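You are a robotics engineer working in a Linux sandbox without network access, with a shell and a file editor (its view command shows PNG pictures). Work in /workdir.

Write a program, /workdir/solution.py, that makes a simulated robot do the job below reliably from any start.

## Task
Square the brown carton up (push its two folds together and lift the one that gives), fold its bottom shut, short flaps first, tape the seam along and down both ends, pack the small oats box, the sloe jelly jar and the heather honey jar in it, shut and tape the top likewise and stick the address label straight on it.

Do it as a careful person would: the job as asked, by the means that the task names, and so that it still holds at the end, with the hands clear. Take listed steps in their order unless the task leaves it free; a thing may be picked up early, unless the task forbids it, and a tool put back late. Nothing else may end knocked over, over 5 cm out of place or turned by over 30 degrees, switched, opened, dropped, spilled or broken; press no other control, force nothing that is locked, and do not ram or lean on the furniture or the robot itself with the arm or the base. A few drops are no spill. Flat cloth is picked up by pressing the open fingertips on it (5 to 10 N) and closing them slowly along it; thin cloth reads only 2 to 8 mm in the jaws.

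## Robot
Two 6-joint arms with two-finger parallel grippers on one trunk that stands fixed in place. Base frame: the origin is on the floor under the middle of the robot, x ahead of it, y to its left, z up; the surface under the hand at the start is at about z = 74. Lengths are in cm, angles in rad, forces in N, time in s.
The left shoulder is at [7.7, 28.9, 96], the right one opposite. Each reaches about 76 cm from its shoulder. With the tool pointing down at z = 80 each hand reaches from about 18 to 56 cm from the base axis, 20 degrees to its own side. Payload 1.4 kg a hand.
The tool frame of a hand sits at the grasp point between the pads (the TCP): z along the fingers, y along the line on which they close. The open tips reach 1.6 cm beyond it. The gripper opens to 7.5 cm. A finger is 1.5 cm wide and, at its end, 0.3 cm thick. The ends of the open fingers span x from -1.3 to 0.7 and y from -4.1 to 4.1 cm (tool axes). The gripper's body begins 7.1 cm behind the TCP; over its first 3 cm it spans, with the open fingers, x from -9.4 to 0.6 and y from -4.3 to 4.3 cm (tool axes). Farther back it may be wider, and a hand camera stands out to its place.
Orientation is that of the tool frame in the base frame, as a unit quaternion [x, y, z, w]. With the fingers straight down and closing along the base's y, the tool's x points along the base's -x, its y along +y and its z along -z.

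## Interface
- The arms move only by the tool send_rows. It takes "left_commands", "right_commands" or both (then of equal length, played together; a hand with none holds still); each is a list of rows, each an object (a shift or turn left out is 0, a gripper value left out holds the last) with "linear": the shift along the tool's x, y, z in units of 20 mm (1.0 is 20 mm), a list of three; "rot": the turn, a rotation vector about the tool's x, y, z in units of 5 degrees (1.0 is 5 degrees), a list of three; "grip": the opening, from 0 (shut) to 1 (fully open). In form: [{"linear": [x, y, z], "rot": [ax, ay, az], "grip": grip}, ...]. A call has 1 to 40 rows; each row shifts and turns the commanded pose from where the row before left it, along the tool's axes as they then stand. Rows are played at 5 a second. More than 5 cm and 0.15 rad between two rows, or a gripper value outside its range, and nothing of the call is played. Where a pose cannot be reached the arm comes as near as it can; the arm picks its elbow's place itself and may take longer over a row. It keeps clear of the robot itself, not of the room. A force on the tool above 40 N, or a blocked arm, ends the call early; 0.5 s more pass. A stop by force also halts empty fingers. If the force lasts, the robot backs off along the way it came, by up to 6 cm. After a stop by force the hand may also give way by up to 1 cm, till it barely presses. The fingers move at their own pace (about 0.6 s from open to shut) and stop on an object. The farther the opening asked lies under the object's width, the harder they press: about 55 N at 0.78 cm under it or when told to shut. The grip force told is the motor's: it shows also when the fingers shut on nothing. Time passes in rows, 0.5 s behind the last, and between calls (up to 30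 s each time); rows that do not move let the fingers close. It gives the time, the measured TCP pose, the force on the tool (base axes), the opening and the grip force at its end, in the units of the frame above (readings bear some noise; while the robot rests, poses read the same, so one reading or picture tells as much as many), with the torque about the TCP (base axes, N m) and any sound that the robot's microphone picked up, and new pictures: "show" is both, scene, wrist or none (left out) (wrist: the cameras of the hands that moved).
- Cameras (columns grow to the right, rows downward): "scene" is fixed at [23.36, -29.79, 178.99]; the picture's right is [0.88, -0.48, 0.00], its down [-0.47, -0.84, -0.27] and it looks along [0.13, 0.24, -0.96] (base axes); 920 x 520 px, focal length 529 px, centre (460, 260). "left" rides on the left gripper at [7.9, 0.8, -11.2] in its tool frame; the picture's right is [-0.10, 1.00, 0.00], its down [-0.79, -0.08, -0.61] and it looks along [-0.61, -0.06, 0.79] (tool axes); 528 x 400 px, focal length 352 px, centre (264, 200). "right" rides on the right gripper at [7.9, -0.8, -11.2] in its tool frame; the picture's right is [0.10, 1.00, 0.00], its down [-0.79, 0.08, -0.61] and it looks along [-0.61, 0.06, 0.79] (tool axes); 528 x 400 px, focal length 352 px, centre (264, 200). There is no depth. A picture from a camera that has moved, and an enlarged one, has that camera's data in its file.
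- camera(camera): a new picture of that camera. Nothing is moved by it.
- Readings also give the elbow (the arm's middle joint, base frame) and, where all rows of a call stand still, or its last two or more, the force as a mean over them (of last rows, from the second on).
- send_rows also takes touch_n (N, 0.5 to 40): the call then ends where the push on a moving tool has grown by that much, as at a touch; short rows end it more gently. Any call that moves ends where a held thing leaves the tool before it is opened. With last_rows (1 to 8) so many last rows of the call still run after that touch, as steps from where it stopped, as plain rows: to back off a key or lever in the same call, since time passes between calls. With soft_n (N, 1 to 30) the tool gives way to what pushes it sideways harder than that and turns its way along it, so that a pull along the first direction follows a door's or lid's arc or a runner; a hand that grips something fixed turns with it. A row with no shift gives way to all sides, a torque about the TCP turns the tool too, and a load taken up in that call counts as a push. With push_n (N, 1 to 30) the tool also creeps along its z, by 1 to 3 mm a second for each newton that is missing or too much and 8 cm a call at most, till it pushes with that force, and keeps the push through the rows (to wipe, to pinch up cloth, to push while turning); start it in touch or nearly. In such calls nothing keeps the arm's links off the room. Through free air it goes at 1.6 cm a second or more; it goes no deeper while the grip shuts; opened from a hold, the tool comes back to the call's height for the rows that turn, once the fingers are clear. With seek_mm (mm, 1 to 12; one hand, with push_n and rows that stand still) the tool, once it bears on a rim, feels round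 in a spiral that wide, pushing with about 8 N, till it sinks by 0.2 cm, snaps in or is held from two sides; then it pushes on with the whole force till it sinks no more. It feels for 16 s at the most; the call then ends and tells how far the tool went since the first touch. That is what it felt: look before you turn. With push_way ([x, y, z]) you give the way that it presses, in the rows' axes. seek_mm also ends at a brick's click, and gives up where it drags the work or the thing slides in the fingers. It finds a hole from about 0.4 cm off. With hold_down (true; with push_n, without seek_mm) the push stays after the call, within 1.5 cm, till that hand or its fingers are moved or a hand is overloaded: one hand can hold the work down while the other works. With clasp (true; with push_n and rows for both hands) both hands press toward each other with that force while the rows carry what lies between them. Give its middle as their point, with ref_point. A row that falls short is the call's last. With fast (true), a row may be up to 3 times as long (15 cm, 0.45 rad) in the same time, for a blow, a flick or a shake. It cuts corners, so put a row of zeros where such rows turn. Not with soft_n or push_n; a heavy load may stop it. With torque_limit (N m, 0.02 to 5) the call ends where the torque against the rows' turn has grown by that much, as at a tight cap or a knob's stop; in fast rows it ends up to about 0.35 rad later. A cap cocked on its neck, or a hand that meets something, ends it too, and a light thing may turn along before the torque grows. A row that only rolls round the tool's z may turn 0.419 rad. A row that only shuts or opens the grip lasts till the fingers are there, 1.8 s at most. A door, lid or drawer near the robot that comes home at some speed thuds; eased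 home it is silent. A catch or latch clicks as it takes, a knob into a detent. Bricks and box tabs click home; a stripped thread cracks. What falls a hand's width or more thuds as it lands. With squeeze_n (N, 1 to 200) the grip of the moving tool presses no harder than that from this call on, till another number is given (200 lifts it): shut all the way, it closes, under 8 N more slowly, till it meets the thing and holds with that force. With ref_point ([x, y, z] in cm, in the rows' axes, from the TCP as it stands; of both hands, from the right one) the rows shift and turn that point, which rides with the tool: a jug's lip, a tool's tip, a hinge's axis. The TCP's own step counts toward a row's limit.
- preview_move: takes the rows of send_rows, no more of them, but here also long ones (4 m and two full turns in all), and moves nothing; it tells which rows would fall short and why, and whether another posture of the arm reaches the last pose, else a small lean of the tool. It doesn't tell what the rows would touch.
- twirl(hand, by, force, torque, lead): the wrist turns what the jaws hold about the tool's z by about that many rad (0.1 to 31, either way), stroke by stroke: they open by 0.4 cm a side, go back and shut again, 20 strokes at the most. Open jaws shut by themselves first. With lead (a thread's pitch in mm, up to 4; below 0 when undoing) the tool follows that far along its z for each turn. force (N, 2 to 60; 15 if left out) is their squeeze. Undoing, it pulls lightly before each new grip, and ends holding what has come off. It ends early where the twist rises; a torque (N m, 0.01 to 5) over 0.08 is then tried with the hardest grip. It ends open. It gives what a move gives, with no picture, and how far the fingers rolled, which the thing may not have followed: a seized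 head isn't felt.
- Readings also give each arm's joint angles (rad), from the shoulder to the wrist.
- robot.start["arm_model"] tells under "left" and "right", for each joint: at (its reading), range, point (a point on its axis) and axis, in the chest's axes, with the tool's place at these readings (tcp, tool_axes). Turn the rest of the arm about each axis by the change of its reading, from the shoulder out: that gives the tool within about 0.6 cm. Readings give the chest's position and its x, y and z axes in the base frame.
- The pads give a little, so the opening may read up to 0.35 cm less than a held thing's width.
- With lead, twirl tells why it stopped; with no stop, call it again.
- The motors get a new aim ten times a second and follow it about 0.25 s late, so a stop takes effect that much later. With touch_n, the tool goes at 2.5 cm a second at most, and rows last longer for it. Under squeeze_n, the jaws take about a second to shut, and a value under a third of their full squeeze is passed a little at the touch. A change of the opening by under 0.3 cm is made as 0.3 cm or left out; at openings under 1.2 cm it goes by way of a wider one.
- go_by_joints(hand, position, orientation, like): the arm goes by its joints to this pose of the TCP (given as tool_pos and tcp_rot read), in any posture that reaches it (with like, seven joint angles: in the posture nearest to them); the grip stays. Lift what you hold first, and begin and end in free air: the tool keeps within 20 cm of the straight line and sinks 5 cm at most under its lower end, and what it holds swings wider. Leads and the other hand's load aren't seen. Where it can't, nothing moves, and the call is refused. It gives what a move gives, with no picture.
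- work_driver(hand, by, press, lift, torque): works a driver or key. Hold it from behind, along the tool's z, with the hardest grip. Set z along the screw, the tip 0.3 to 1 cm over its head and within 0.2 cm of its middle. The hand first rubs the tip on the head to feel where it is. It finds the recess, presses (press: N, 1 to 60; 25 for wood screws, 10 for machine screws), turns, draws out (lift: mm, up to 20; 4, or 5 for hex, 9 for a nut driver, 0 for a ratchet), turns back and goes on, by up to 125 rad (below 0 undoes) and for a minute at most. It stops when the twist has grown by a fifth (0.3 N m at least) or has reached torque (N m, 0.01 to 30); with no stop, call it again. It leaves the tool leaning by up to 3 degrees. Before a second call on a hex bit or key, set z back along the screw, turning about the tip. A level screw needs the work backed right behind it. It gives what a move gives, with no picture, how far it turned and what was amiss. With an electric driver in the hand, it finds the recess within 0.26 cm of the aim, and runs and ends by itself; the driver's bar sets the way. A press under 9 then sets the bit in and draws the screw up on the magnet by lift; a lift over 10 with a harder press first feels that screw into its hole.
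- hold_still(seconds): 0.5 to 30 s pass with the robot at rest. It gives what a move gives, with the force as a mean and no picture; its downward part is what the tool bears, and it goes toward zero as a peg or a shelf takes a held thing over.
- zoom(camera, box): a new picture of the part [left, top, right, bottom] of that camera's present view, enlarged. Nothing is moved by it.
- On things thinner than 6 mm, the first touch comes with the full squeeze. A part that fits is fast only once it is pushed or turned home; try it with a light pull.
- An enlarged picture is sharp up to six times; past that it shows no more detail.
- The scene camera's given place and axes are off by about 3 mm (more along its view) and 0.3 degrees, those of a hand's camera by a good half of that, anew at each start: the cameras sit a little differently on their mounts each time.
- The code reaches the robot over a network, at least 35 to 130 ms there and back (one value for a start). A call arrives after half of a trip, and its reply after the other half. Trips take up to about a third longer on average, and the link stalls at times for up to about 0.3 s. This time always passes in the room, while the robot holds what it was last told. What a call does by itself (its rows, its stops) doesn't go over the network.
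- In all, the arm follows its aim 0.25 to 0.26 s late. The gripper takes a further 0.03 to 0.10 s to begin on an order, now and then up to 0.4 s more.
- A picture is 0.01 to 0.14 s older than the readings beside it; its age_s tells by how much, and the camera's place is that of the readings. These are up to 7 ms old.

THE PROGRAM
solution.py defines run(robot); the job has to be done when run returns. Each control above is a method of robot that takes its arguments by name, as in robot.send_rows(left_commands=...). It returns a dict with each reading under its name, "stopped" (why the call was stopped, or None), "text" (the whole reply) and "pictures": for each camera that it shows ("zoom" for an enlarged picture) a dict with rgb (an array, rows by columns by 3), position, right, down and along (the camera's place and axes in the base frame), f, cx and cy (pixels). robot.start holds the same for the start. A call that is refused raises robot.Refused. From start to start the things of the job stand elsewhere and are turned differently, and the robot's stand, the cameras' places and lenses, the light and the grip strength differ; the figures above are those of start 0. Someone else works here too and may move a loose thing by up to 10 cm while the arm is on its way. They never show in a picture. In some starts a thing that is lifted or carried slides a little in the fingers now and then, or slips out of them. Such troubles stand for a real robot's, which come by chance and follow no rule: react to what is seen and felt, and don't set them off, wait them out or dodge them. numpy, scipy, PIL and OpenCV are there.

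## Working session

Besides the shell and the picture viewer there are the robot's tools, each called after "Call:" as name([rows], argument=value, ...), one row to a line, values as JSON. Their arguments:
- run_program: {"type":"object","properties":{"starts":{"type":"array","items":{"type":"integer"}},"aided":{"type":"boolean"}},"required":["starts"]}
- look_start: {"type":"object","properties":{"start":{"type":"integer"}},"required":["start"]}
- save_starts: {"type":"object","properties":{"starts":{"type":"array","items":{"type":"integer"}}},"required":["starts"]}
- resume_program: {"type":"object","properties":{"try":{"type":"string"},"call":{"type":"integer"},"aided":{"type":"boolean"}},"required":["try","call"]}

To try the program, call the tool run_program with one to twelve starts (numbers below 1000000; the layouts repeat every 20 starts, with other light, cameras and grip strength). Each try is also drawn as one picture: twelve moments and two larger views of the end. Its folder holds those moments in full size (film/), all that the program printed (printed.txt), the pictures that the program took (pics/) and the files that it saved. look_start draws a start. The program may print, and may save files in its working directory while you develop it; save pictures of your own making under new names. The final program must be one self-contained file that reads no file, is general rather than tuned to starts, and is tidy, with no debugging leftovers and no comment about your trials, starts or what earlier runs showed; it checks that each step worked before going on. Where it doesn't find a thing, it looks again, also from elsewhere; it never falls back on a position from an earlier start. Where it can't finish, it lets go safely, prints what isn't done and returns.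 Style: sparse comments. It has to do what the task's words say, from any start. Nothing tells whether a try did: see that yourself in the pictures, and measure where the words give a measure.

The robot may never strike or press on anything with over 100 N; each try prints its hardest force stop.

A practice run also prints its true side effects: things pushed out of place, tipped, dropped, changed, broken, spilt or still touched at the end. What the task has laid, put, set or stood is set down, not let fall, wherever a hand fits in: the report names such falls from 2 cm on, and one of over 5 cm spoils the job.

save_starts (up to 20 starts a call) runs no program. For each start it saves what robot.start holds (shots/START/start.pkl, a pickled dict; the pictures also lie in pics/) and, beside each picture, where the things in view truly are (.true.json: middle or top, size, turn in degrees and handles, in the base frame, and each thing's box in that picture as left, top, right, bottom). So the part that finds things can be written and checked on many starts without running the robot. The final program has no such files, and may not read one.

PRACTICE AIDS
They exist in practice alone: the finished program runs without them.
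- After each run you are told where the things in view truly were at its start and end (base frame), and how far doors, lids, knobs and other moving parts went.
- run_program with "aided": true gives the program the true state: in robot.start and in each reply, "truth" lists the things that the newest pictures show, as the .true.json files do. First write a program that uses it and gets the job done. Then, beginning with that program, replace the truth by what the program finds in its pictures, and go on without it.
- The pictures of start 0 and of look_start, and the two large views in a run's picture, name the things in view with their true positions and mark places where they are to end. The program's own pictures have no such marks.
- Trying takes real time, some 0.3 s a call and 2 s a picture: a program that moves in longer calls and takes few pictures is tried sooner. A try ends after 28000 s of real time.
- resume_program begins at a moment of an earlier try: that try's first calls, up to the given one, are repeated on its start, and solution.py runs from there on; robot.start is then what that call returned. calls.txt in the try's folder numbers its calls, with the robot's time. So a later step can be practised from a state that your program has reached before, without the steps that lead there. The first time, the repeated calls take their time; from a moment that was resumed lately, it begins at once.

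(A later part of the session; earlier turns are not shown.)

View /workdir/pics/z.jpg

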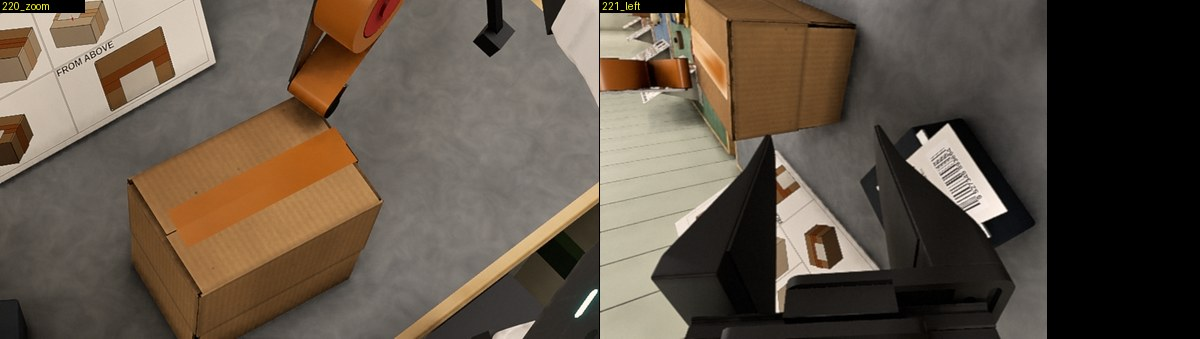

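```bash
cd /workdir/dev; wc -l *.py; cat kin.py rig.py
```

```text
   148 body.py
    13 crop.py
   211 dbg.py
    46 e1.py
    41 e10.py
    29 e11.py
    21 e12.py
    96 e13.py
    25 e14.py
    30 e15.py
    25 e16.py
    12 e2.py
    43 e3.py
    29 e4.py
     5 e5.py
    33 e6.py
    32 e7.py
    31 e8.py
    25 e9.py
    19 e_open.py
    28 gfit.py
    93 job.py
   122 kin.py
    22 lay.py
    44 mock.py
    15 mont.py
    17 rel.py
     5 res.py
     2 resume.py
   142 rig.py
    38 s1.py
    19 s2.py
   206 s_flaps.py
   161 s_open.py
    52 s_tape.py
    11 t1.py
    21 t2.py
     5 t3.py
    24 tools.py
  1941 total
import itertools
import math
import numpy as np
import cv2
from scipy.optimize import least_squares
from scipy.spatial.transform import Rotation

TABLE = 74.0
X, Y, Z = np.eye(3)
rad, deg = math.radians, math.degrees


def vec(*a):
    return np.array(a, float)


def unit(v):
    v = np.asarray(v, float)
    return v / np.linalg.norm(v)


def wrap(a, period=2 * math.pi):
    return (a + period / 2) % period - period / 2


def turn(axis, angle):
    return Rotation.from_rotvec(unit(axis) * angle).as_matrix()


def rotvec(R):
    return Rotation.from_matrix(R).as_rotvec()


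def pose(p=(0, 0, 0), R=np.eye(3)):
    T = np.eye(4)
    T[:3, :3], T[:3, 3] = R, p
    return T


def inv(T):
    return pose(-T[:3, :3].T @ T[:3, 3], T[:3, :3].T)


def apply(T, p):
    return np.asarray(p, float) @ T[:3, :3].T + T[:3, 3]


def axes(z, x=None, y=None):
    """Tool orientation with the fingers along z and its x (or y) as near as can be to the given one."""
    z = unit(z)
    x = unit(np.cross(y, z)) if x is None else unit(np.asarray(x, float) - z * np.dot(x, z))
    return np.column_stack([x, np.cross(z, x), z])


def blend(A, B, s):
    R = A[:3, :3] @ Rotation.from_rotvec(s * rotvec(A[:3, :3].T @ B[:3, :3])).as_matrix()
    return pose(A[:3, 3] + s * (B[:3, 3] - A[:3, 3]), R)


def gap(A, B):
    return np.linalg.norm(A[:3, 3] - B[:3, 3]), np.linalg.norm(rotvec(A[:3, :3].T @ B[:3, :3]))


# ---------------------------------------------------------------- arm kinematics

UPPER, FORE, BEND, LINK, HAND, OFFSET = 26.4, 25.22, 0.2402, 7.39, 16.68, 4.4
LOW = vec(-2.58, -1.535, 0.035, -1.535, 0.035, -2.059)
HIGH = vec(3.02, 2.059, 3.054, 1.535, 3.106, 2.059)
TIP = vec(-0.2, 0, 1.6)
SIDE = {"left": 1.0, "right": -1.0}


def chain(hand, q):
    """Tool pose and the shoulder, elbow, wrist and hand-joint places for joint angles q."""
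    s = SIDE[hand]
    out = vec(math.cos(q[0]), -s * math.sin(q[0]), 0)
    side = np.cross(Z, out)
    lean = lambda a: math.sin(a) * out + math.cos(a) * Z
    shoulder = vec(6, 30 * s, 96) + 2 * out
    elbow = shoulder + UPPER * lean(q[1])
    wrist = elbow + FORE * lean(q[1] + q[2] - BEND)
    d = lean(q[1] + q[2] + q[3])
    joint = wrist + LINK * d
    x0 = np.cross(side, d)
    z = math.sin(q[4]) * d - s * math.cos(q[4]) * side
    x = math.cos(q[5]) * x0 - s * math.sin(q[5]) * np.cross(z, x0)
    return pose(joint + HAND * z + OFFSET * x, np.column_stack([x, np.cross(z, x), z])), (shoulder, elbow, wrist, joint)


def solve(hand, T):
    """Joint angles for a tool pose and the least room to any limit (below 0: out of reach)."""
    s = SIDE[hand]
    x, z = T[:3, 0], T[:3, 2]
    joint = T[:3, 3] - OFFSET * x - HAND * z - vec(6, 30 * s, 96)
    a = math.atan2(joint[1], joint[0])
    out = vec(math.cos(a), math.sin(a), 0)
    side = vec(-out[1], out[0], 0)
    pitch = wrap(math.atan2(z @ out, z[2]) - 2.4) + 2.4
    d = math.sin(pitch) * out + math.cos(pitch) * Z
    r, h = joint @ out - 2 - LINK * math.sin(pitch), joint[2] - LINK * math.cos(pitch)
    reach = math.hypot(r, h)
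    inner = math.acos(max(-1, min(1, (reach ** 2 - UPPER ** 2 - FORE ** 2) / (2 * UPPER * FORE))))
    q1 = wrap(math.atan2(r, h) - 1) + 1 - math.atan2(FORE * math.sin(inner), UPPER + FORE * math.cos(inner))
    x0 = np.cross(side, d)
    q = vec(-s * a, q1, inner + BEND, pitch - q1 - inner - BEND, math.atan2(z @ d, -s * (z @ side)),
            math.atan2(-s * (x @ np.cross(z, x0)), x @ x0))
    room = min((q - LOW).min(), (HIGH - q).min(), (UPPER + FORE - 0.5 - reach) / 10)
    return q, room


def ease(hand, T, at=TIP, spare=0.06):
    """The pose nearest to T that the arm can take, with the tool's point `at` left in place."""
    q, room = solve(hand, T)
    if room >= spare:
        return T
    low, high = LOW + spare, HIGH - spare
    low[2] = 0.62

    def miss(q):
        A = chain(hand, q)[0]
        return np.r_[apply(A, at) - apply(T, at), 0.5 * rotvec(A[:3, :3].T @ T[:3, :3])]
    return chain(hand, least_squares(miss, np.clip(q, low + 1e-3, high - 1e-3), bounds=(low, high)).x)[0]


# ---------------------------------------------------------------- motion

DOWN = axes(-Z, x=-X)
OPENING = 7.5


class Failed(Exception):
    pass


class Rig:
    """Keeps both arms' commanded poses and turns waypoints into rows."""

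    def __init__(self, robot):
        self.robot, self.last = robot, robot.start
        self.aim = {h: self.at(h) for h in SIDE}
        self.opening = {h: None for h in SIDE}

    def at(self, hand):
        return pose(self.last[hand + "_tool_pos"], Rotation.from_quat(self.last[hand + "_tcp_rot"]).as_matrix())

    def force(self, hand):
        return vec(*self.last[hand + "_contact_force"])

    def width(self, hand):
        return self.last[hand + "_width"]

    def play(self, paths, grips=None, **options):
        """Plays one pose a row for each hand. Gives the reason of a stop, or None."""
        n = max(len(p) for p in paths.values())
        paths = {h: [self.aim[h]] + [ease(h, T, spare=0.015) for T in list(p) + [p[-1]] * (n - len(p))] for h, p in paths.items()}
        parts = [max(math.ceil(max(np.divide(gap(p[i], p[i + 1]), (4.95, 0.149))) + 1e-9) for p in paths.values()) for i in range(n)]
        source = [i for i, m in enumerate(parts) for _ in range(m)]
        paths = {h: p[:1] + [blend(p[i], p[i + 1], (k + 1) / m) for i, m in enumerate(parts) for k in range(m)] for h, p in paths.items()}
        n = len(source)
        for first in range(0, n, 40):
            call = {}
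            for h, path in paths.items():
                rows = []
                for i in range(first, min(first + 40, n)):
                    step = inv(path[i]) @ path[i + 1]
                    row = {"linear": (step[:3, 3] / 2).tolist(), "rot": (rotvec(step[:3, :3]) / rad(5)).tolist()}
                    if grips and grips.get(h) is not None:
                        g = grips[h][min(source[i], len(grips[h]) - 1)] if np.ndim(grips[h]) else grips[h]
                        row["grip"] = float(np.clip(g / OPENING, 0, 1))
                    rows.append(row)
                call[h + "_commands"] = rows
            self.last = self.robot.send_rows(**call, **options)
            stop = self.last["stopped"] or ("out of reach" if "out of reach" in self.last["text"] else None)
            for h, path in paths.items():
                part = path[first:first + 41]
                self.aim[h] = self.nearest(h, part) if stop else part[-1]
            if "commanded pose is now the measured one" in self.last["text"]:
                self.aim = {h: self.at(h) for h in SIDE}
            if stop:
                return stop
        return None

    def nearest(self, hand, path):
        here = self.at(hand)
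        fine = [blend(a, b, s) for a, b in zip(path, path[1:]) for s in np.linspace(0, 1, 11)]
        return min(fine, key=lambda T: gap(T, here)[0] + 5 * gap(T, here)[1])

    def move(self, left=None, right=None, speed=15.0, spin=0.6, grips=None, rest=0, **options):
        """Straight moves through waypoints; with both hands, their legs are played together."""
        ways = {h: [w] if np.ndim(w) == 2 else list(w) for h, w in (("left", left), ("right", right)) if w is not None}
        legs = max(len(w) for w in ways.values())
        paths, at = {h: [] for h in ways}, dict(self.aim)
        for k in range(legs):
            to = {h: w[min(k, len(w) - 1)] for h, w in ways.items()}
            n = max(max(gap(at[h], to[h])[0] / min(speed / 5, 4.9), gap(at[h], to[h])[1] / min(spin / 5, 0.147)) for h in ways)
            n = max(1, math.ceil(n - 1e-6))
            for h in ways:
                paths[h] += [blend(at[h], to[h], (i + 1) / n) for i in range(n)]
            at.update(to)
        for h in paths:
            paths[h] += [paths[h][-1]] * rest
        return self.play(paths, grips, **options)

    def go(self, hand, way, grip=None, **options):
        return self.move(**{hand: way}, grips={hand: grip}, **options)

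    def by_joints(self, hand, way, speed):
        """Rows that follow the joints' straight way through the waypoints."""
        qs = [np.clip(solve(hand, T)[0], LOW, HIGH) for T in [self.aim[hand]] + list(way)]
        fine = [blend(self.aim[hand], chain(hand, qs[0])[0], s) for s in np.linspace(0, 1, 21)]
        fine += [chain(hand, a + (b - a) * s)[0] for a, b in zip(qs, qs[1:]) for s in np.linspace(0, 1, 101)]
        path, at = [], self.aim[hand]
        for T, after in zip(fine, fine[1:]):
            d, a = gap(at, after)
            if d > speed / 5 or a > 0.14:
                path.append(T)
                at = T
        return path + [fine[-1]]

    def swing(self, left=None, right=None, grips=None, speed=22.0):
        ways = {h: [w] if np.ndim(w) == 2 else w for h, w in (("left", left), ("right", right)) if w is not None}
        return self.play({h: self.by_joints(h, w, speed) for h, w in ways.items()}, grips)

    def jaws(self, hand, opening, **options):
        return self.play({hand: [self.aim[hand]] * 2}, {hand: opening}, **options)

    def shift(self, hand, by, **options):
        return self.go(hand, pose(by) @ self.aim[hand], **options)

    def settle(self, hand, goal, tries=2, within=0.2):
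        """Takes up the lag of the soft joints."""
        for _ in range(tries):
            here = self.at(hand)
            d, a = gap(here, goal)
            if d < within and a < 0.02:
                break
            aim = self.aim[hand]
            self.go(hand, pose(aim[:3, 3] + goal[:3, 3] - here[:3, 3], goal[:3, :3] @ here[:3, :3].T @ aim[:3, :3]))

    def picture(self, camera, box=None):
        if box is None:
            return self.robot.camera(camera=camera)["pictures"][camera]
        return self.robot.zoom(camera=camera, box=[int(round(b)) for b in box])["pictures"]["zoom"]


def project(pic, p):
    d = np.asarray(p, float) - pic["position"]
    depth = d @ pic["along"]
    return np.stack([pic["cx"] + pic["f"] * (d @ pic["right"]) / depth, pic["cy"] + pic["f"] * (d @ pic["down"]) / depth], -1)


def ray(pic, uv):
    uv = np.asarray(uv, float)
    return (pic["along"] + (uv[..., :1] - pic["cx"]) / pic["f"] * pic["right"] + (uv[..., 1:] - pic["cy"]) / pic["f"] * pic["down"])


def on_level(pic, uv, z):
    d = ray(pic, uv)
    return pic["position"] + d * (z - pic["position"][2]) / d[..., 2:]


def mount(hand):
    s = SIDE[hand]
    return vec(7.9, 0.8 * s, -11.2), axes(vec(-0.61, -0.06 * s, 0.79), x=vec(-0.10 * s, 1, 0))
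```

```bash
cd /workdir/dev; cat body.py job.py s_open.py
```

```text
STIFF = vec(80, 80, 80, 10, 10, 10)


def tip(p, R, at=TIP):
    """Tool pose that has its point `at` on p."""
    return pose(np.asarray(p, float) - R @ at, R)


def stiffness(hand, T, at):
    """Force for each cm that a point of the tool is held off its aim."""
    q = solve(hand, T)[0]
    J = np.array([apply(chain(hand, q + 1e-4 * d)[0], at) - apply(chain(hand, q)[0], at) for d in np.eye(6)]) / 1e-4
    return np.linalg.inv(J.T @ (J / STIFF[:, None]) / 100)


def pushing(hand, T, *loads):
    """The aim that brings the soft arm to T while it exerts these (force, tool point) loads."""
    q = solve(hand, T)[0]
    here, near = chain(hand, q)[0], [chain(hand, q + 1e-4 * d)[0] for d in np.eye(6)]
    torque = np.zeros(6)
    for load in loads:
        force, at = load if isinstance(load, tuple) else (load, TIP)
        torque += [(apply(N, at) - apply(here, at)) @ force / 1e-2 for N in near]
    return chain(hand, np.clip(q + torque / STIFF, LOW + 0.02, HIGH - 0.02))[0]


# ---------------------------------------------------------------- room to move

FINGER = vec((-0.3, 0.15, 1.2, 0.4), (-0.3, 0.3, 0.0, 0.6), (-1.8, 0.3, -0.4, 0.6), (-0.2, 0.6, -1.8, 0.8), (-2.2, 0.6, -2.2, 0.8),
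             (-4.2, 0.7, -2.4, 0.8), (-0.6, 1.2, -4.0, 1.2), (-3.4, 1.2, -4.4, 1.2), (-6.2, 1.2, -4.2, 1.2),
             (-0.9, 1.6, -6.0, 1.6), (-4.4, 1.6, -6.0, 1.6), (-7.9, 1.6, -6.0, 1.6))
PALM = vec(*[(x, y, -7.9, 1.3) for x in (-8.4, -4.4, -0.4) for y in (-3.3, 0, 3.3)],
           *[(-4.4, 0, z, 3.0) for z in (-10.5, -13.5, -16.7)], (1.5, 0, -12.5, 1.5), (5, 0, -13, 1.5), (8.6, 0, -12.1, 2.2))
TIPS, LINKS = 10, 7


def balls(hand, T, opening=0.0, load=(), joints=None):
    """Rows of centre and radius: the fingertips first, then the hand, what it holds, and the forearm."""
    one = FINGER + vec(0, opening / 2, 0, 0)
    local = np.vstack([np.stack([one, one * vec(1, -1, 1, 1)], 1).reshape(-1, 4), PALM, np.reshape(load, (-1, 4))])
    _, elbow, wrist, joint = joints or chain(hand, solve(hand, T)[0])[1]
    arm = np.vstack([(wrist + joint) / 2, wrist + np.linspace(0, 1, LINKS - 1)[:, None] * (elbow - wrist)])
    return np.column_stack([np.vstack([apply(T, local[:, :3]), arm]), np.r_[local[:, 3], [3.6] * LINKS]])


def block(T, size, rounding=0.0):
    return inv(T), np.asarray(size, float) / 2 - rounding, rounding


def clearance(cloud, blocks):
    least = 99.0
    for back, half, rounding in blocks:
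        d = np.abs(apply(back, cloud[:, :3])) - half
        least = min(least, (np.linalg.norm(np.maximum(d, 0), axis=1) + np.minimum(d.max(1), 0) - cloud[:, 3]).min() - rounding)
    return least


def apart(one, other):
    return (np.linalg.norm(one[:, None, :3] - other[:, :3], axis=2) - one[:, None, 3] - other[:, 3]).min()


STAND = block(pose((-4, 0, 55.4)), (40, 80, 60))


def margin(hand, T, blocks=(), opening=0.0, load=(), worked=(), other=None):
    """Least room in cm to the joints' ends, the robot, the table and the blocks; the fingertips may touch `worked`."""
    q, room = solve(hand, T)
    if room < -0.02:
        return 30 * room
    joints = chain(hand, q)[1]
    cloud = balls(hand, T, opening, load, joints)
    upper = np.column_stack([np.linspace(joints[0], joints[1], 8), [4.1] * 8])
    return min(30 * room, clearance(cloud, [STAND, *blocks]), apart(cloud[:-5], upper),
               1.0 + (cloud[TIPS:, 2] - cloud[TIPS:, 3]).min() - TABLE, 1.0 + clearance(cloud[TIPS:], worked),
               99 if other is None else apart(cloud, other) - 1.5)


# ---------------------------------------------------------------- the carton

LONG, SHORT, BOARD, FLAP = 11.0, 7.5, 0.35, 7.5
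HINGE = {"front": 5.08, "back": 5.08, "left": 4.62, "right": 4.62}


class Carton:
    """Its frame has x along the front wall, y from there inward and z toward the end that is worked on."""

    def __init__(self, T, angle=math.pi / 2, flaps=None, lower=None):
        self.T, self.angle = T, angle
        self.flaps = dict(flaps or dict.fromkeys(HINGE, 0.0))
        self.lower = dict(lower or dict.fromkeys(HINGE, 0.0))
        self.a, self.b, self.u, self.o = T[:3].T

    def but(self, T=None, angle=None, **flaps):
        return Carton(self.T if T is None else T, self.angle if angle is None else angle, {**self.flaps, **flaps}, self.lower)

    def wall(self, name):
        """Middle of the wall's inner face, the way along it, its inward normal and half its length."""
        s = self.a * math.cos(self.angle) + self.b * math.sin(self.angle)
        m = np.cross(s, self.u)
        return {"front": (self.o - SHORT * s, self.a, self.b, LONG), "back": (self.o + SHORT * s, self.a, -self.b, LONG),
                "left": (self.o - LONG * self.a, s, m, SHORT), "right": (self.o + LONG * self.a, s, -m, SHORT)}[name]

    def panels(self):
        """Frame (x along, y toward the free edge, z outward) and size of each wall and flap."""
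        found = {}
        for name, h in HINGE.items():
            middle, along, inward, half = self.wall(name)
            parts = {name: (middle, self.u, -inward, 2 * h)}
            for key, up, f in ((name + " flap", self.u, self.flaps[name]), (name + " lower", -self.u, self.lower[name])):
                way = up * math.cos(f) + inward * math.sin(f)
                parts[key] = middle + h * up + FLAP / 2 * way, way, up * math.sin(f) - inward * math.cos(f), FLAP
            for key, (p, way, out, width) in parts.items():
                found[key] = pose(p + BOARD / 2 * out, np.column_stack([along, way, out])), vec(2 * half, width, BOARD)
        return found

    def blocks(self, *skip):
        return [block(*panel) for name, panel in self.panels().items() if name not in skip]

    def cloud(self):
        grid = vec(*[(x, y, 0) for x in np.linspace(-0.5, 0.5, 6) for y in (-0.5, 0, 0.5)])
        points = np.vstack([apply(T, grid * size) for T, size in self.panels().values()])
        return np.column_stack([points, np.full(len(points), 0.2)])


def level(way):
    way = unit(np.asarray(way) * [1, 1, 0])
    return way, np.cross(Z, way)


def heading(angle):
    return vec(math.cos(angle), math.sin(angle), 0)


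def azimuth(way):
    return math.atan2(way[1], way[0])


def lying(front, yaw, angle):
    """The carton on its front wall, whose middle is over this spot, with its bottom toward the robot."""
    a, n = level(heading(yaw))
    o = vec(front[0], front[1], TABLE + BOARD) + SHORT * (a * math.cos(angle) + Z * math.sin(angle))
    return Carton(pose(o, np.column_stack([a, Z, -n])), angle)


def standing(spot, yaw, height, angle=math.pi / 2):
    return Carton(pose((spot[0], spot[1], TABLE + height), turn(Z, yaw)), angle)


# ---------------------------------------------------------------- getting about

OTHER = {"left": "right", "right": "left"}
ASIDE = {"left": chain("left", vec(-0.15, -0.3, 1.75, 1.3, 1.3, -1.45))[0], "right": chain("right", vec(-0.55, -0.3, 1.75, 1.25, 1.6, -1.55))[0]}


def joint_path(hand, way, step=3.0):
    qs = [np.clip(solve(hand, T)[0], LOW, HIGH) for T in way]
    path = [chain(hand, qs[0])[0]]
    for a, b in zip(qs, qs[1:]):
        n = max(1, math.ceil(np.abs(b - a) @ (30, 30, 22, 14, 10, 7) / step))
        path += [chain(hand, a + (b - a) * (i + 1) / n)[0] for i in range(n)]
    return path


def backed(T, by, up=0.0):
    return pose(T[:3, 3] - by * T[:3, 2] + up * Z, T[:3, :3])


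class Mover(Rig):
    """Finds ways for the hands round what stands on the table."""

    def __init__(self, robot):
        super().__init__(robot)
        self.things, self.carton = {}, None
        self.load = {h: () for h in SIDE}

    def around(self, *skip):
        return [b for name, parts in self.things.items() if name not in skip for b in parts]

    def cloud(self, hand, T=None):
        return balls(hand, self.aim[hand] if T is None else T, self.width(hand), self.load[hand])

    def route(self, hand, goal, opening, other):
        start, blocks = self.aim[hand], self.around() + (self.carton.blocks() if self.carton else [])
        room = lambda T: margin(hand, T, blocks, opening, self.load[hand], other=other)
        ends = room(start), room(goal)

        def lack(way, worst):
            most = -9.0
            for T in joint_path(hand, [start] + way)[1:-1]:
                far = [gap(T, E)[0] + 6 * gap(T, E)[1] for E in (start, goal)]
                most = max(most, min(2.0, *(e - 0.3 + 0.25 * d for e, d in zip(ends, far))) - room(T))
                if most >= worst:
                    break
            return most

        def ways():
            yield [goal]
            off = lambda T, back, up: ease(hand, backed(T, back, up), spare=0.1)
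            steps = (3, 3), (0, 6), (7, 0), (6, 8), (0, 14), (8, 18)
            for one, two in sorted(((p, q) for p in steps for q in steps), key=lambda pq: sum(pq[0] + pq[1])):
                yield [off(start, *one), off(goal, *two), goal]
            luck = np.random.default_rng(0)
            for _ in range(120):
                q = (solve(hand, start)[0] + solve(hand, goal)[0]) / 2 + luck.normal(0, 0.4, 6) - vec(0.1, 0.3, 0, 0, 0, 0)
                one, two = (steps[i] for i in luck.integers(0, 4, 2))
                yield [off(start, *one), chain(hand, np.clip(q, LOW + 0.15, HIGH - 0.15))[0], off(goal, *two), goal]
        best = 99.0, None
        for way in ways():
            short = lack(way, best[0])
            if short < best[0]:
                best = short, way
            if short <= 0:
                break
        return best

    def travel(self, left=None, right=None, grips=None, speed=24.0):
        """Takes one hand or both through free air."""
        goals = {h: T for h, T in (("left", left), ("right", right)) if T is not None}
        grips = grips or {}
        wide = {h: max(self.width(h), grips.get(h) or 0) for h in goals}
        plans = []
        for order in [list(goals), list(goals)[::-1]][:len(goals)]:
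            at, plan = dict(self.aim), {}
            for h in order:
                plan[h] = self.route(h, goals[h], wide[h], self.cloud(OTHER[h], at[OTHER[h]]))
                at[h] = goals[h]
            plans.append((max(short for short, _ in plan.values()), {h: way for h, (_, way) in plan.items()}))
            if plans[-1][0] <= 0:
                break
        short, ways = min(plans, key=lambda p: p[0])
        if short > 0: print('   ! tight way', round(short,1), *[(h,min((why(h,T,self.around()+self.carton.blocks(),wide[h],self.load[h],other=self.cloud(OTHER[h])) for T in joint_path(h,[self.aim[h]]+w)),key=lambda t:float(t.split(':')[1]))) for h,w in ways.items()])
        paths = {h: self.by_joints(h, way, speed) for h, way in ways.items()}
        together = len(paths) == 2 and all(
            apart(*(self.cloud(h, p[min(i, len(p) - 1)]) for h, p in paths.items())) > 3 for i in range(max(map(len, paths.values()))))
        for part in [paths] if together else [{h: p} for h, p in paths.items()]:
            stop = self.play(part, grips)
            if stop:
                return stop
        return None


# ---------------------------------------------------------------- squaring the carton up

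def pick(hand, variants, blocks, enough=2.0, **how):
    """Of (cost, poses, ...) variants, the one with the best of room and cost, after its room."""
    best = -99.0, -99.0, variants[0]
    for variant in sorted(variants, key=lambda v: v[0]):
        room = enough
        for T in variant[1]:
            if room - variant[0] <= best[0]:
                break
            room = min(room, margin(hand, T, blocks, **how))
        if room - variant[0] > best[0]:
            best = room - variant[0], room, variant
    return best[1:]


def folds(flat):
    e, n = level(flat.a)
    front = flat.wall("front")[0] * [1, 1, 0] + TABLE * Z
    return front - LONG * e, front + (LONG + 2 * SHORT) * e, e, n


def swung(P, e, angle):
    """The right hand's pose once the fold that it pushes at P has swung up to this angle."""
    rise = lambda a: 2 * SHORT * (e * math.cos(rad(a)) + Z * math.sin(rad(a)))
    return tip(apply(P, TIP) + rise(angle) - rise(2), turn(np.cross(Z, e), rad(min(angle / 2, 30))) @ P[:3, :3])


def opening_hands(flat, blocks, lean=0.05):
    A, C, e, n = folds(flat)
    lefts, rights = [], []
    for k in (0, 0.35, -0.35):
        for s in (-1, 1):
            R = axes(-Z + 0.93 * e + k * n, x=s * n)
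            at = [tip(A - d * e + 0.3 * Z, R) for d in (1.3, 3.5)]
            lefts.append((abs(k), at + [backed(at[0], 0, 6), tip(A + 7 * e + 4.5 * Z, turn(n, -0.3) @ R)]))
    for k in (0.1, 0.35, -0.15):
        for s in (-1, 1):
            P = tip(C + 3.2 * e + 0.3 * Z, axes(-Z + lean * e + k * n, x=s * n))
            rights.append((abs(k - 0.1), [P, swung(P, e, 55), pose(-4 * e) @ swung(P, e, 108), tip(C - 9 * e + 4 * Z, turn(n, 0.5) @ P[:3, :3])]))
    return pick("left", lefts, blocks), pick("right", rights, blocks)


def raising(carton, goal, tilt, roll, slant):
    """Poses and openings of the right hand as it takes the upper bottom flap and stands the carton up."""
    a, n = level(carton.a)
    edge = carton.wall("back")[0] + (HINGE["back"] + FLAP) * carton.u + BOARD / 2 * Z + 1 * a
    length, high = 2 * (HINGE["back"] + FLAP), edge[2] - TABLE
    start = edge + length * n - high * Z
    end = start if goal is None else goal.wall("front")[0] * [1, 1, 0] + TABLE * Z + (start - carton.wall("front")[0]) @ a * goal.a
    spin = 0 if goal is None else wrap(azimuth(goal.a) - azimuth(a))

    def grasp(s, up, pitch, opening, deep=4.0, off=0.0, lift=0.0):
        a, n = level(turn(Z, s * spin) @ carton.a)
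        up, pitch = rad(up), rad(pitch)
        at = start + s * (end - start) + (high * math.sin(up) - length * math.cos(up)) * n + (length * math.sin(up) + high * math.cos(up) + lift) * Z
        z, over = n * math.cos(pitch) - Z * math.sin(pitch), n * math.sin(pitch) + Z * math.cos(pitch)
        return tip(at + deep * z + (opening / 2 - off) * over, axes(z - math.tan(rad(slant)) * a, y=roll * over))
    openings = [min(OPENING, 4 * math.tan(rad(tilt * k)) + 0.9) for k in (1, 0.75, 0.5, 0.25, 0)]
    reach = [grasp(0, 0, tilt, OPENING, deep, 2.3) for deep in (-2.5, 1)]
    scoop = [grasp(0, tilt * k / 4, tilt, w) for k, w in enumerate(openings)]
    lift = [grasp(0.5, 62, 62, 0, lift=0.7), grasp(1, 76, 74, 0, lift=0.7), grasp(1, 90, 82, 0)]
    return reach, scoop, openings, lift, grasp(1, 90, 66, 0, -2.5, lift=1)


def raising_hand(carton, goal, blocks):
    variants = []
    for tilt in (45, 55):
        for roll in (1, -1):
            for slant in (0, 20, -20):
                plan = raising(carton, goal, tilt, roll, slant)
                variants.append(((tilt - 45) / 30 + abs(slant) / 60, plan[0] + plan[1][::4] + plan[3], plan))
    return pick("right", variants, blocks, opening=6.0)


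class Opener(Mover):
    def flat_spot(self, flat, blocks):
        """Where the flat carton leaves the hands room to open it and stand it up."""
        here = folds(flat)[0] + LONG * flat.a
        spots = [(0.0, flat)]
        for x in np.arange(30, 58, 2.5):
            for y in np.arange(-30, 1, 2.5):
                for yaw in np.radians(np.arange(-108, -53, 9)):
                    cost = 0.4 + math.hypot(x - here[0], y - here[1]) / 40 + abs(wrap(yaw - azimuth(flat.a)))
                    spots.append((cost, lying((x, y), yaw, rad(2))))
        best = -99.0, flat
        for cost, spot in sorted(spots, key=lambda s: s[0]):
            room, need = 2.0, best[0] + cost
            if room <= need:
                break
            A, C, e, n = folds(spot)
            sheet = vec(*[(*(A + s * e + t * n + Z), 0.2) for s in np.linspace(0, 37, 9) for t in (-12.6, 0, 12.6)])
            room = min(room, clearance(sheet, blocks) + 0.5, sheet[:, 0].min() - self.edge + 5)
            if room > need:
                room = min(room, *(r for r, _ in opening_hands(spot, blocks)))
            if room > need:
                room = min(room, raising_hand(lying(A + 9 * e, azimuth(e), rad(42)), standing((40, -16), rad(-80), 12.6, rad(55)), blocks)[0] + 0.5)
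            if room > need:
                best = room - cost, spot, room
        return best[1:]

    def drag(self, goal):
        (A, _, e, _), (A2, _, e2, _) = folds(self.carton), folds(goal)
        spin = wrap(azimuth(e2) - azimuth(e))

        def at(hand, s, along, lean, up):
            way, n = level(turn(Z, s * spin) @ e)
            middle = A + 18 * e + s * (A2 + 18 * e2 - A - 18 * e)
            return ease(hand, tip(middle + along * way + up * Z, axes(-Z + lean * way + 0.1 * n, x=-n)))
        paths = {}
        for h, along, lean in (("left", -11, 0.35), ("right", 11, -0.1)):
            variants = [(abs(d) / 10, [at(h, s, along + d * SIDE[h], lean, 1) for s in np.linspace(0, 1, 5)]) for d in (0, 3, -3)]
            paths[h] = pick(h, variants, self.around())[1][1]
        self.travel(**{h: backed(p[0], 0, 4) for h, p in paths.items()}, grips={"left": 0, "right": 0})
        self.move(**{h: [backed(p[0], 0, 1), pushing(h, p[0], -6 * Z)] for h, p in paths.items()}, speed=8)
        pull = {h: 2.5 * (p[-1] - p[0])[:3, 3] / max(2, gap(p[0], p[-1])[0]) for h, p in paths.items()}
        self.move(**{h: [pushing(h, T, pull[h] - 6 * Z) for T in p] for h, p in paths.items()}, speed=7)
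        self.move(**{h: [pushing(h, self.at(h), -2 * Z), ease(h, backed(self.at(h), 0, 5))] for h in SIDE}, speed=8)

    def push_open(self, lean):
        A, C, e, n = folds(self.carton)
        (_, (_, left)), (_, (_, right)) = opening_hands(self.carton, self.around(), lean)
        L, R = left[0], right[0]
        self.travel(left=backed(L, 0, 5), right=backed(R, 0, 5), grips={"left": 0, "right": 0})
        self.move(left=[backed(L, 0, 0.8), pushing("left", L, -7 * Z)], right=[backed(R, 0, 0.8), pushing("right", R, -5 * Z)], speed=8)
        L, top = self.at("left"), apply(self.at("right"), TIP)[2]
        R = tip(C + 3.2 * e + (top - TABLE + 0.25) * Z, R[:3, :3])
        self.go("right", backed(R, 0, 0.2), speed=4)
        self.settle("right", R, within=0.15)
        self.shift("right", -5 * e, speed=4)
        self.move(left=pushing("left", L, 8 * e - 7 * Z), right=pushing("right", self.at("right"), -8 * e), speed=6)
        R = self.at("right")

        def press(steps, speed):
            line = lambda a: unit(2 * LONG * e + 2 * SHORT * (e * math.cos(rad(a)) + Z * math.sin(rad(a))))
            return self.move(left=[pushing("left", L, F * e - 7 * Z) for a, F in steps], speed=speed,
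                             right=[pushing("right", swung(R, e, a), -F * line(a)) for a, F in steps])
        press([(9, 12), (9, 28)], 6)
        show(self, 'pressed'); print(apply(self.at('right'),TIP)-apply(R,TIP))
        press([(14, 14), (25, 9), (45, 5), (68, 4), (90, 3), (108, 3)], 8)
        self.look()
        P = self.at("right")
        self.move(left=[backed(L, 1, 1.5), backed(L, 5, 4)], right=[ease("right", pose(d * e + up * Z) @ P) for d, up in ((7, 1.5), (18, 1))], speed=10)

    def stand_up(self, goal):
        room, (_, _, (reach, scoop, openings, lift, away)) = raising_hand(self.carton, goal, self.around()); print('stand room', room)
        self.travel(right=reach[0], grips={"right": OPENING})
        self.go("right", [reach[1], scoop[0]], speed=8)
        path = [blend(A, B, s) for A, B in zip(scoop, scoop[1:]) for s in (0.25, 0.5, 0.75, 1)]
        self.play({"right": path}, {"right": np.interp(np.arange(1, 17) / 4, range(5), openings)})
        self.jaws("right", 0, squeeze_n=25); show(self,'pinch',('right',)); self.look()
        self.go("right", lift[:2], speed=10); self.look()
        c = self.carton
        foot = c.wall("front")[0] - (HINGE["front"] + FLAP) * c.u
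        rest = -math.atan2(c.u @ np.cross(Z, c.a), c.u[2])
        P = self.at("right")
        arc = [pose(foot * [1, 1, 0] + TABLE * Z) @ pose(R=turn(level(c.a)[0], -s * rest)) @ pose(-foot) @ P for s in (0.5, 1)]
        arc = [ease("right", tip(apply(A, TIP), blend(P, lift[2], s)[:3, :3])) for A, s in zip(arc, (0.5, 1))]
        self.go("right", arc, speed=5); show(self,'down',('right',)); self.look()
```

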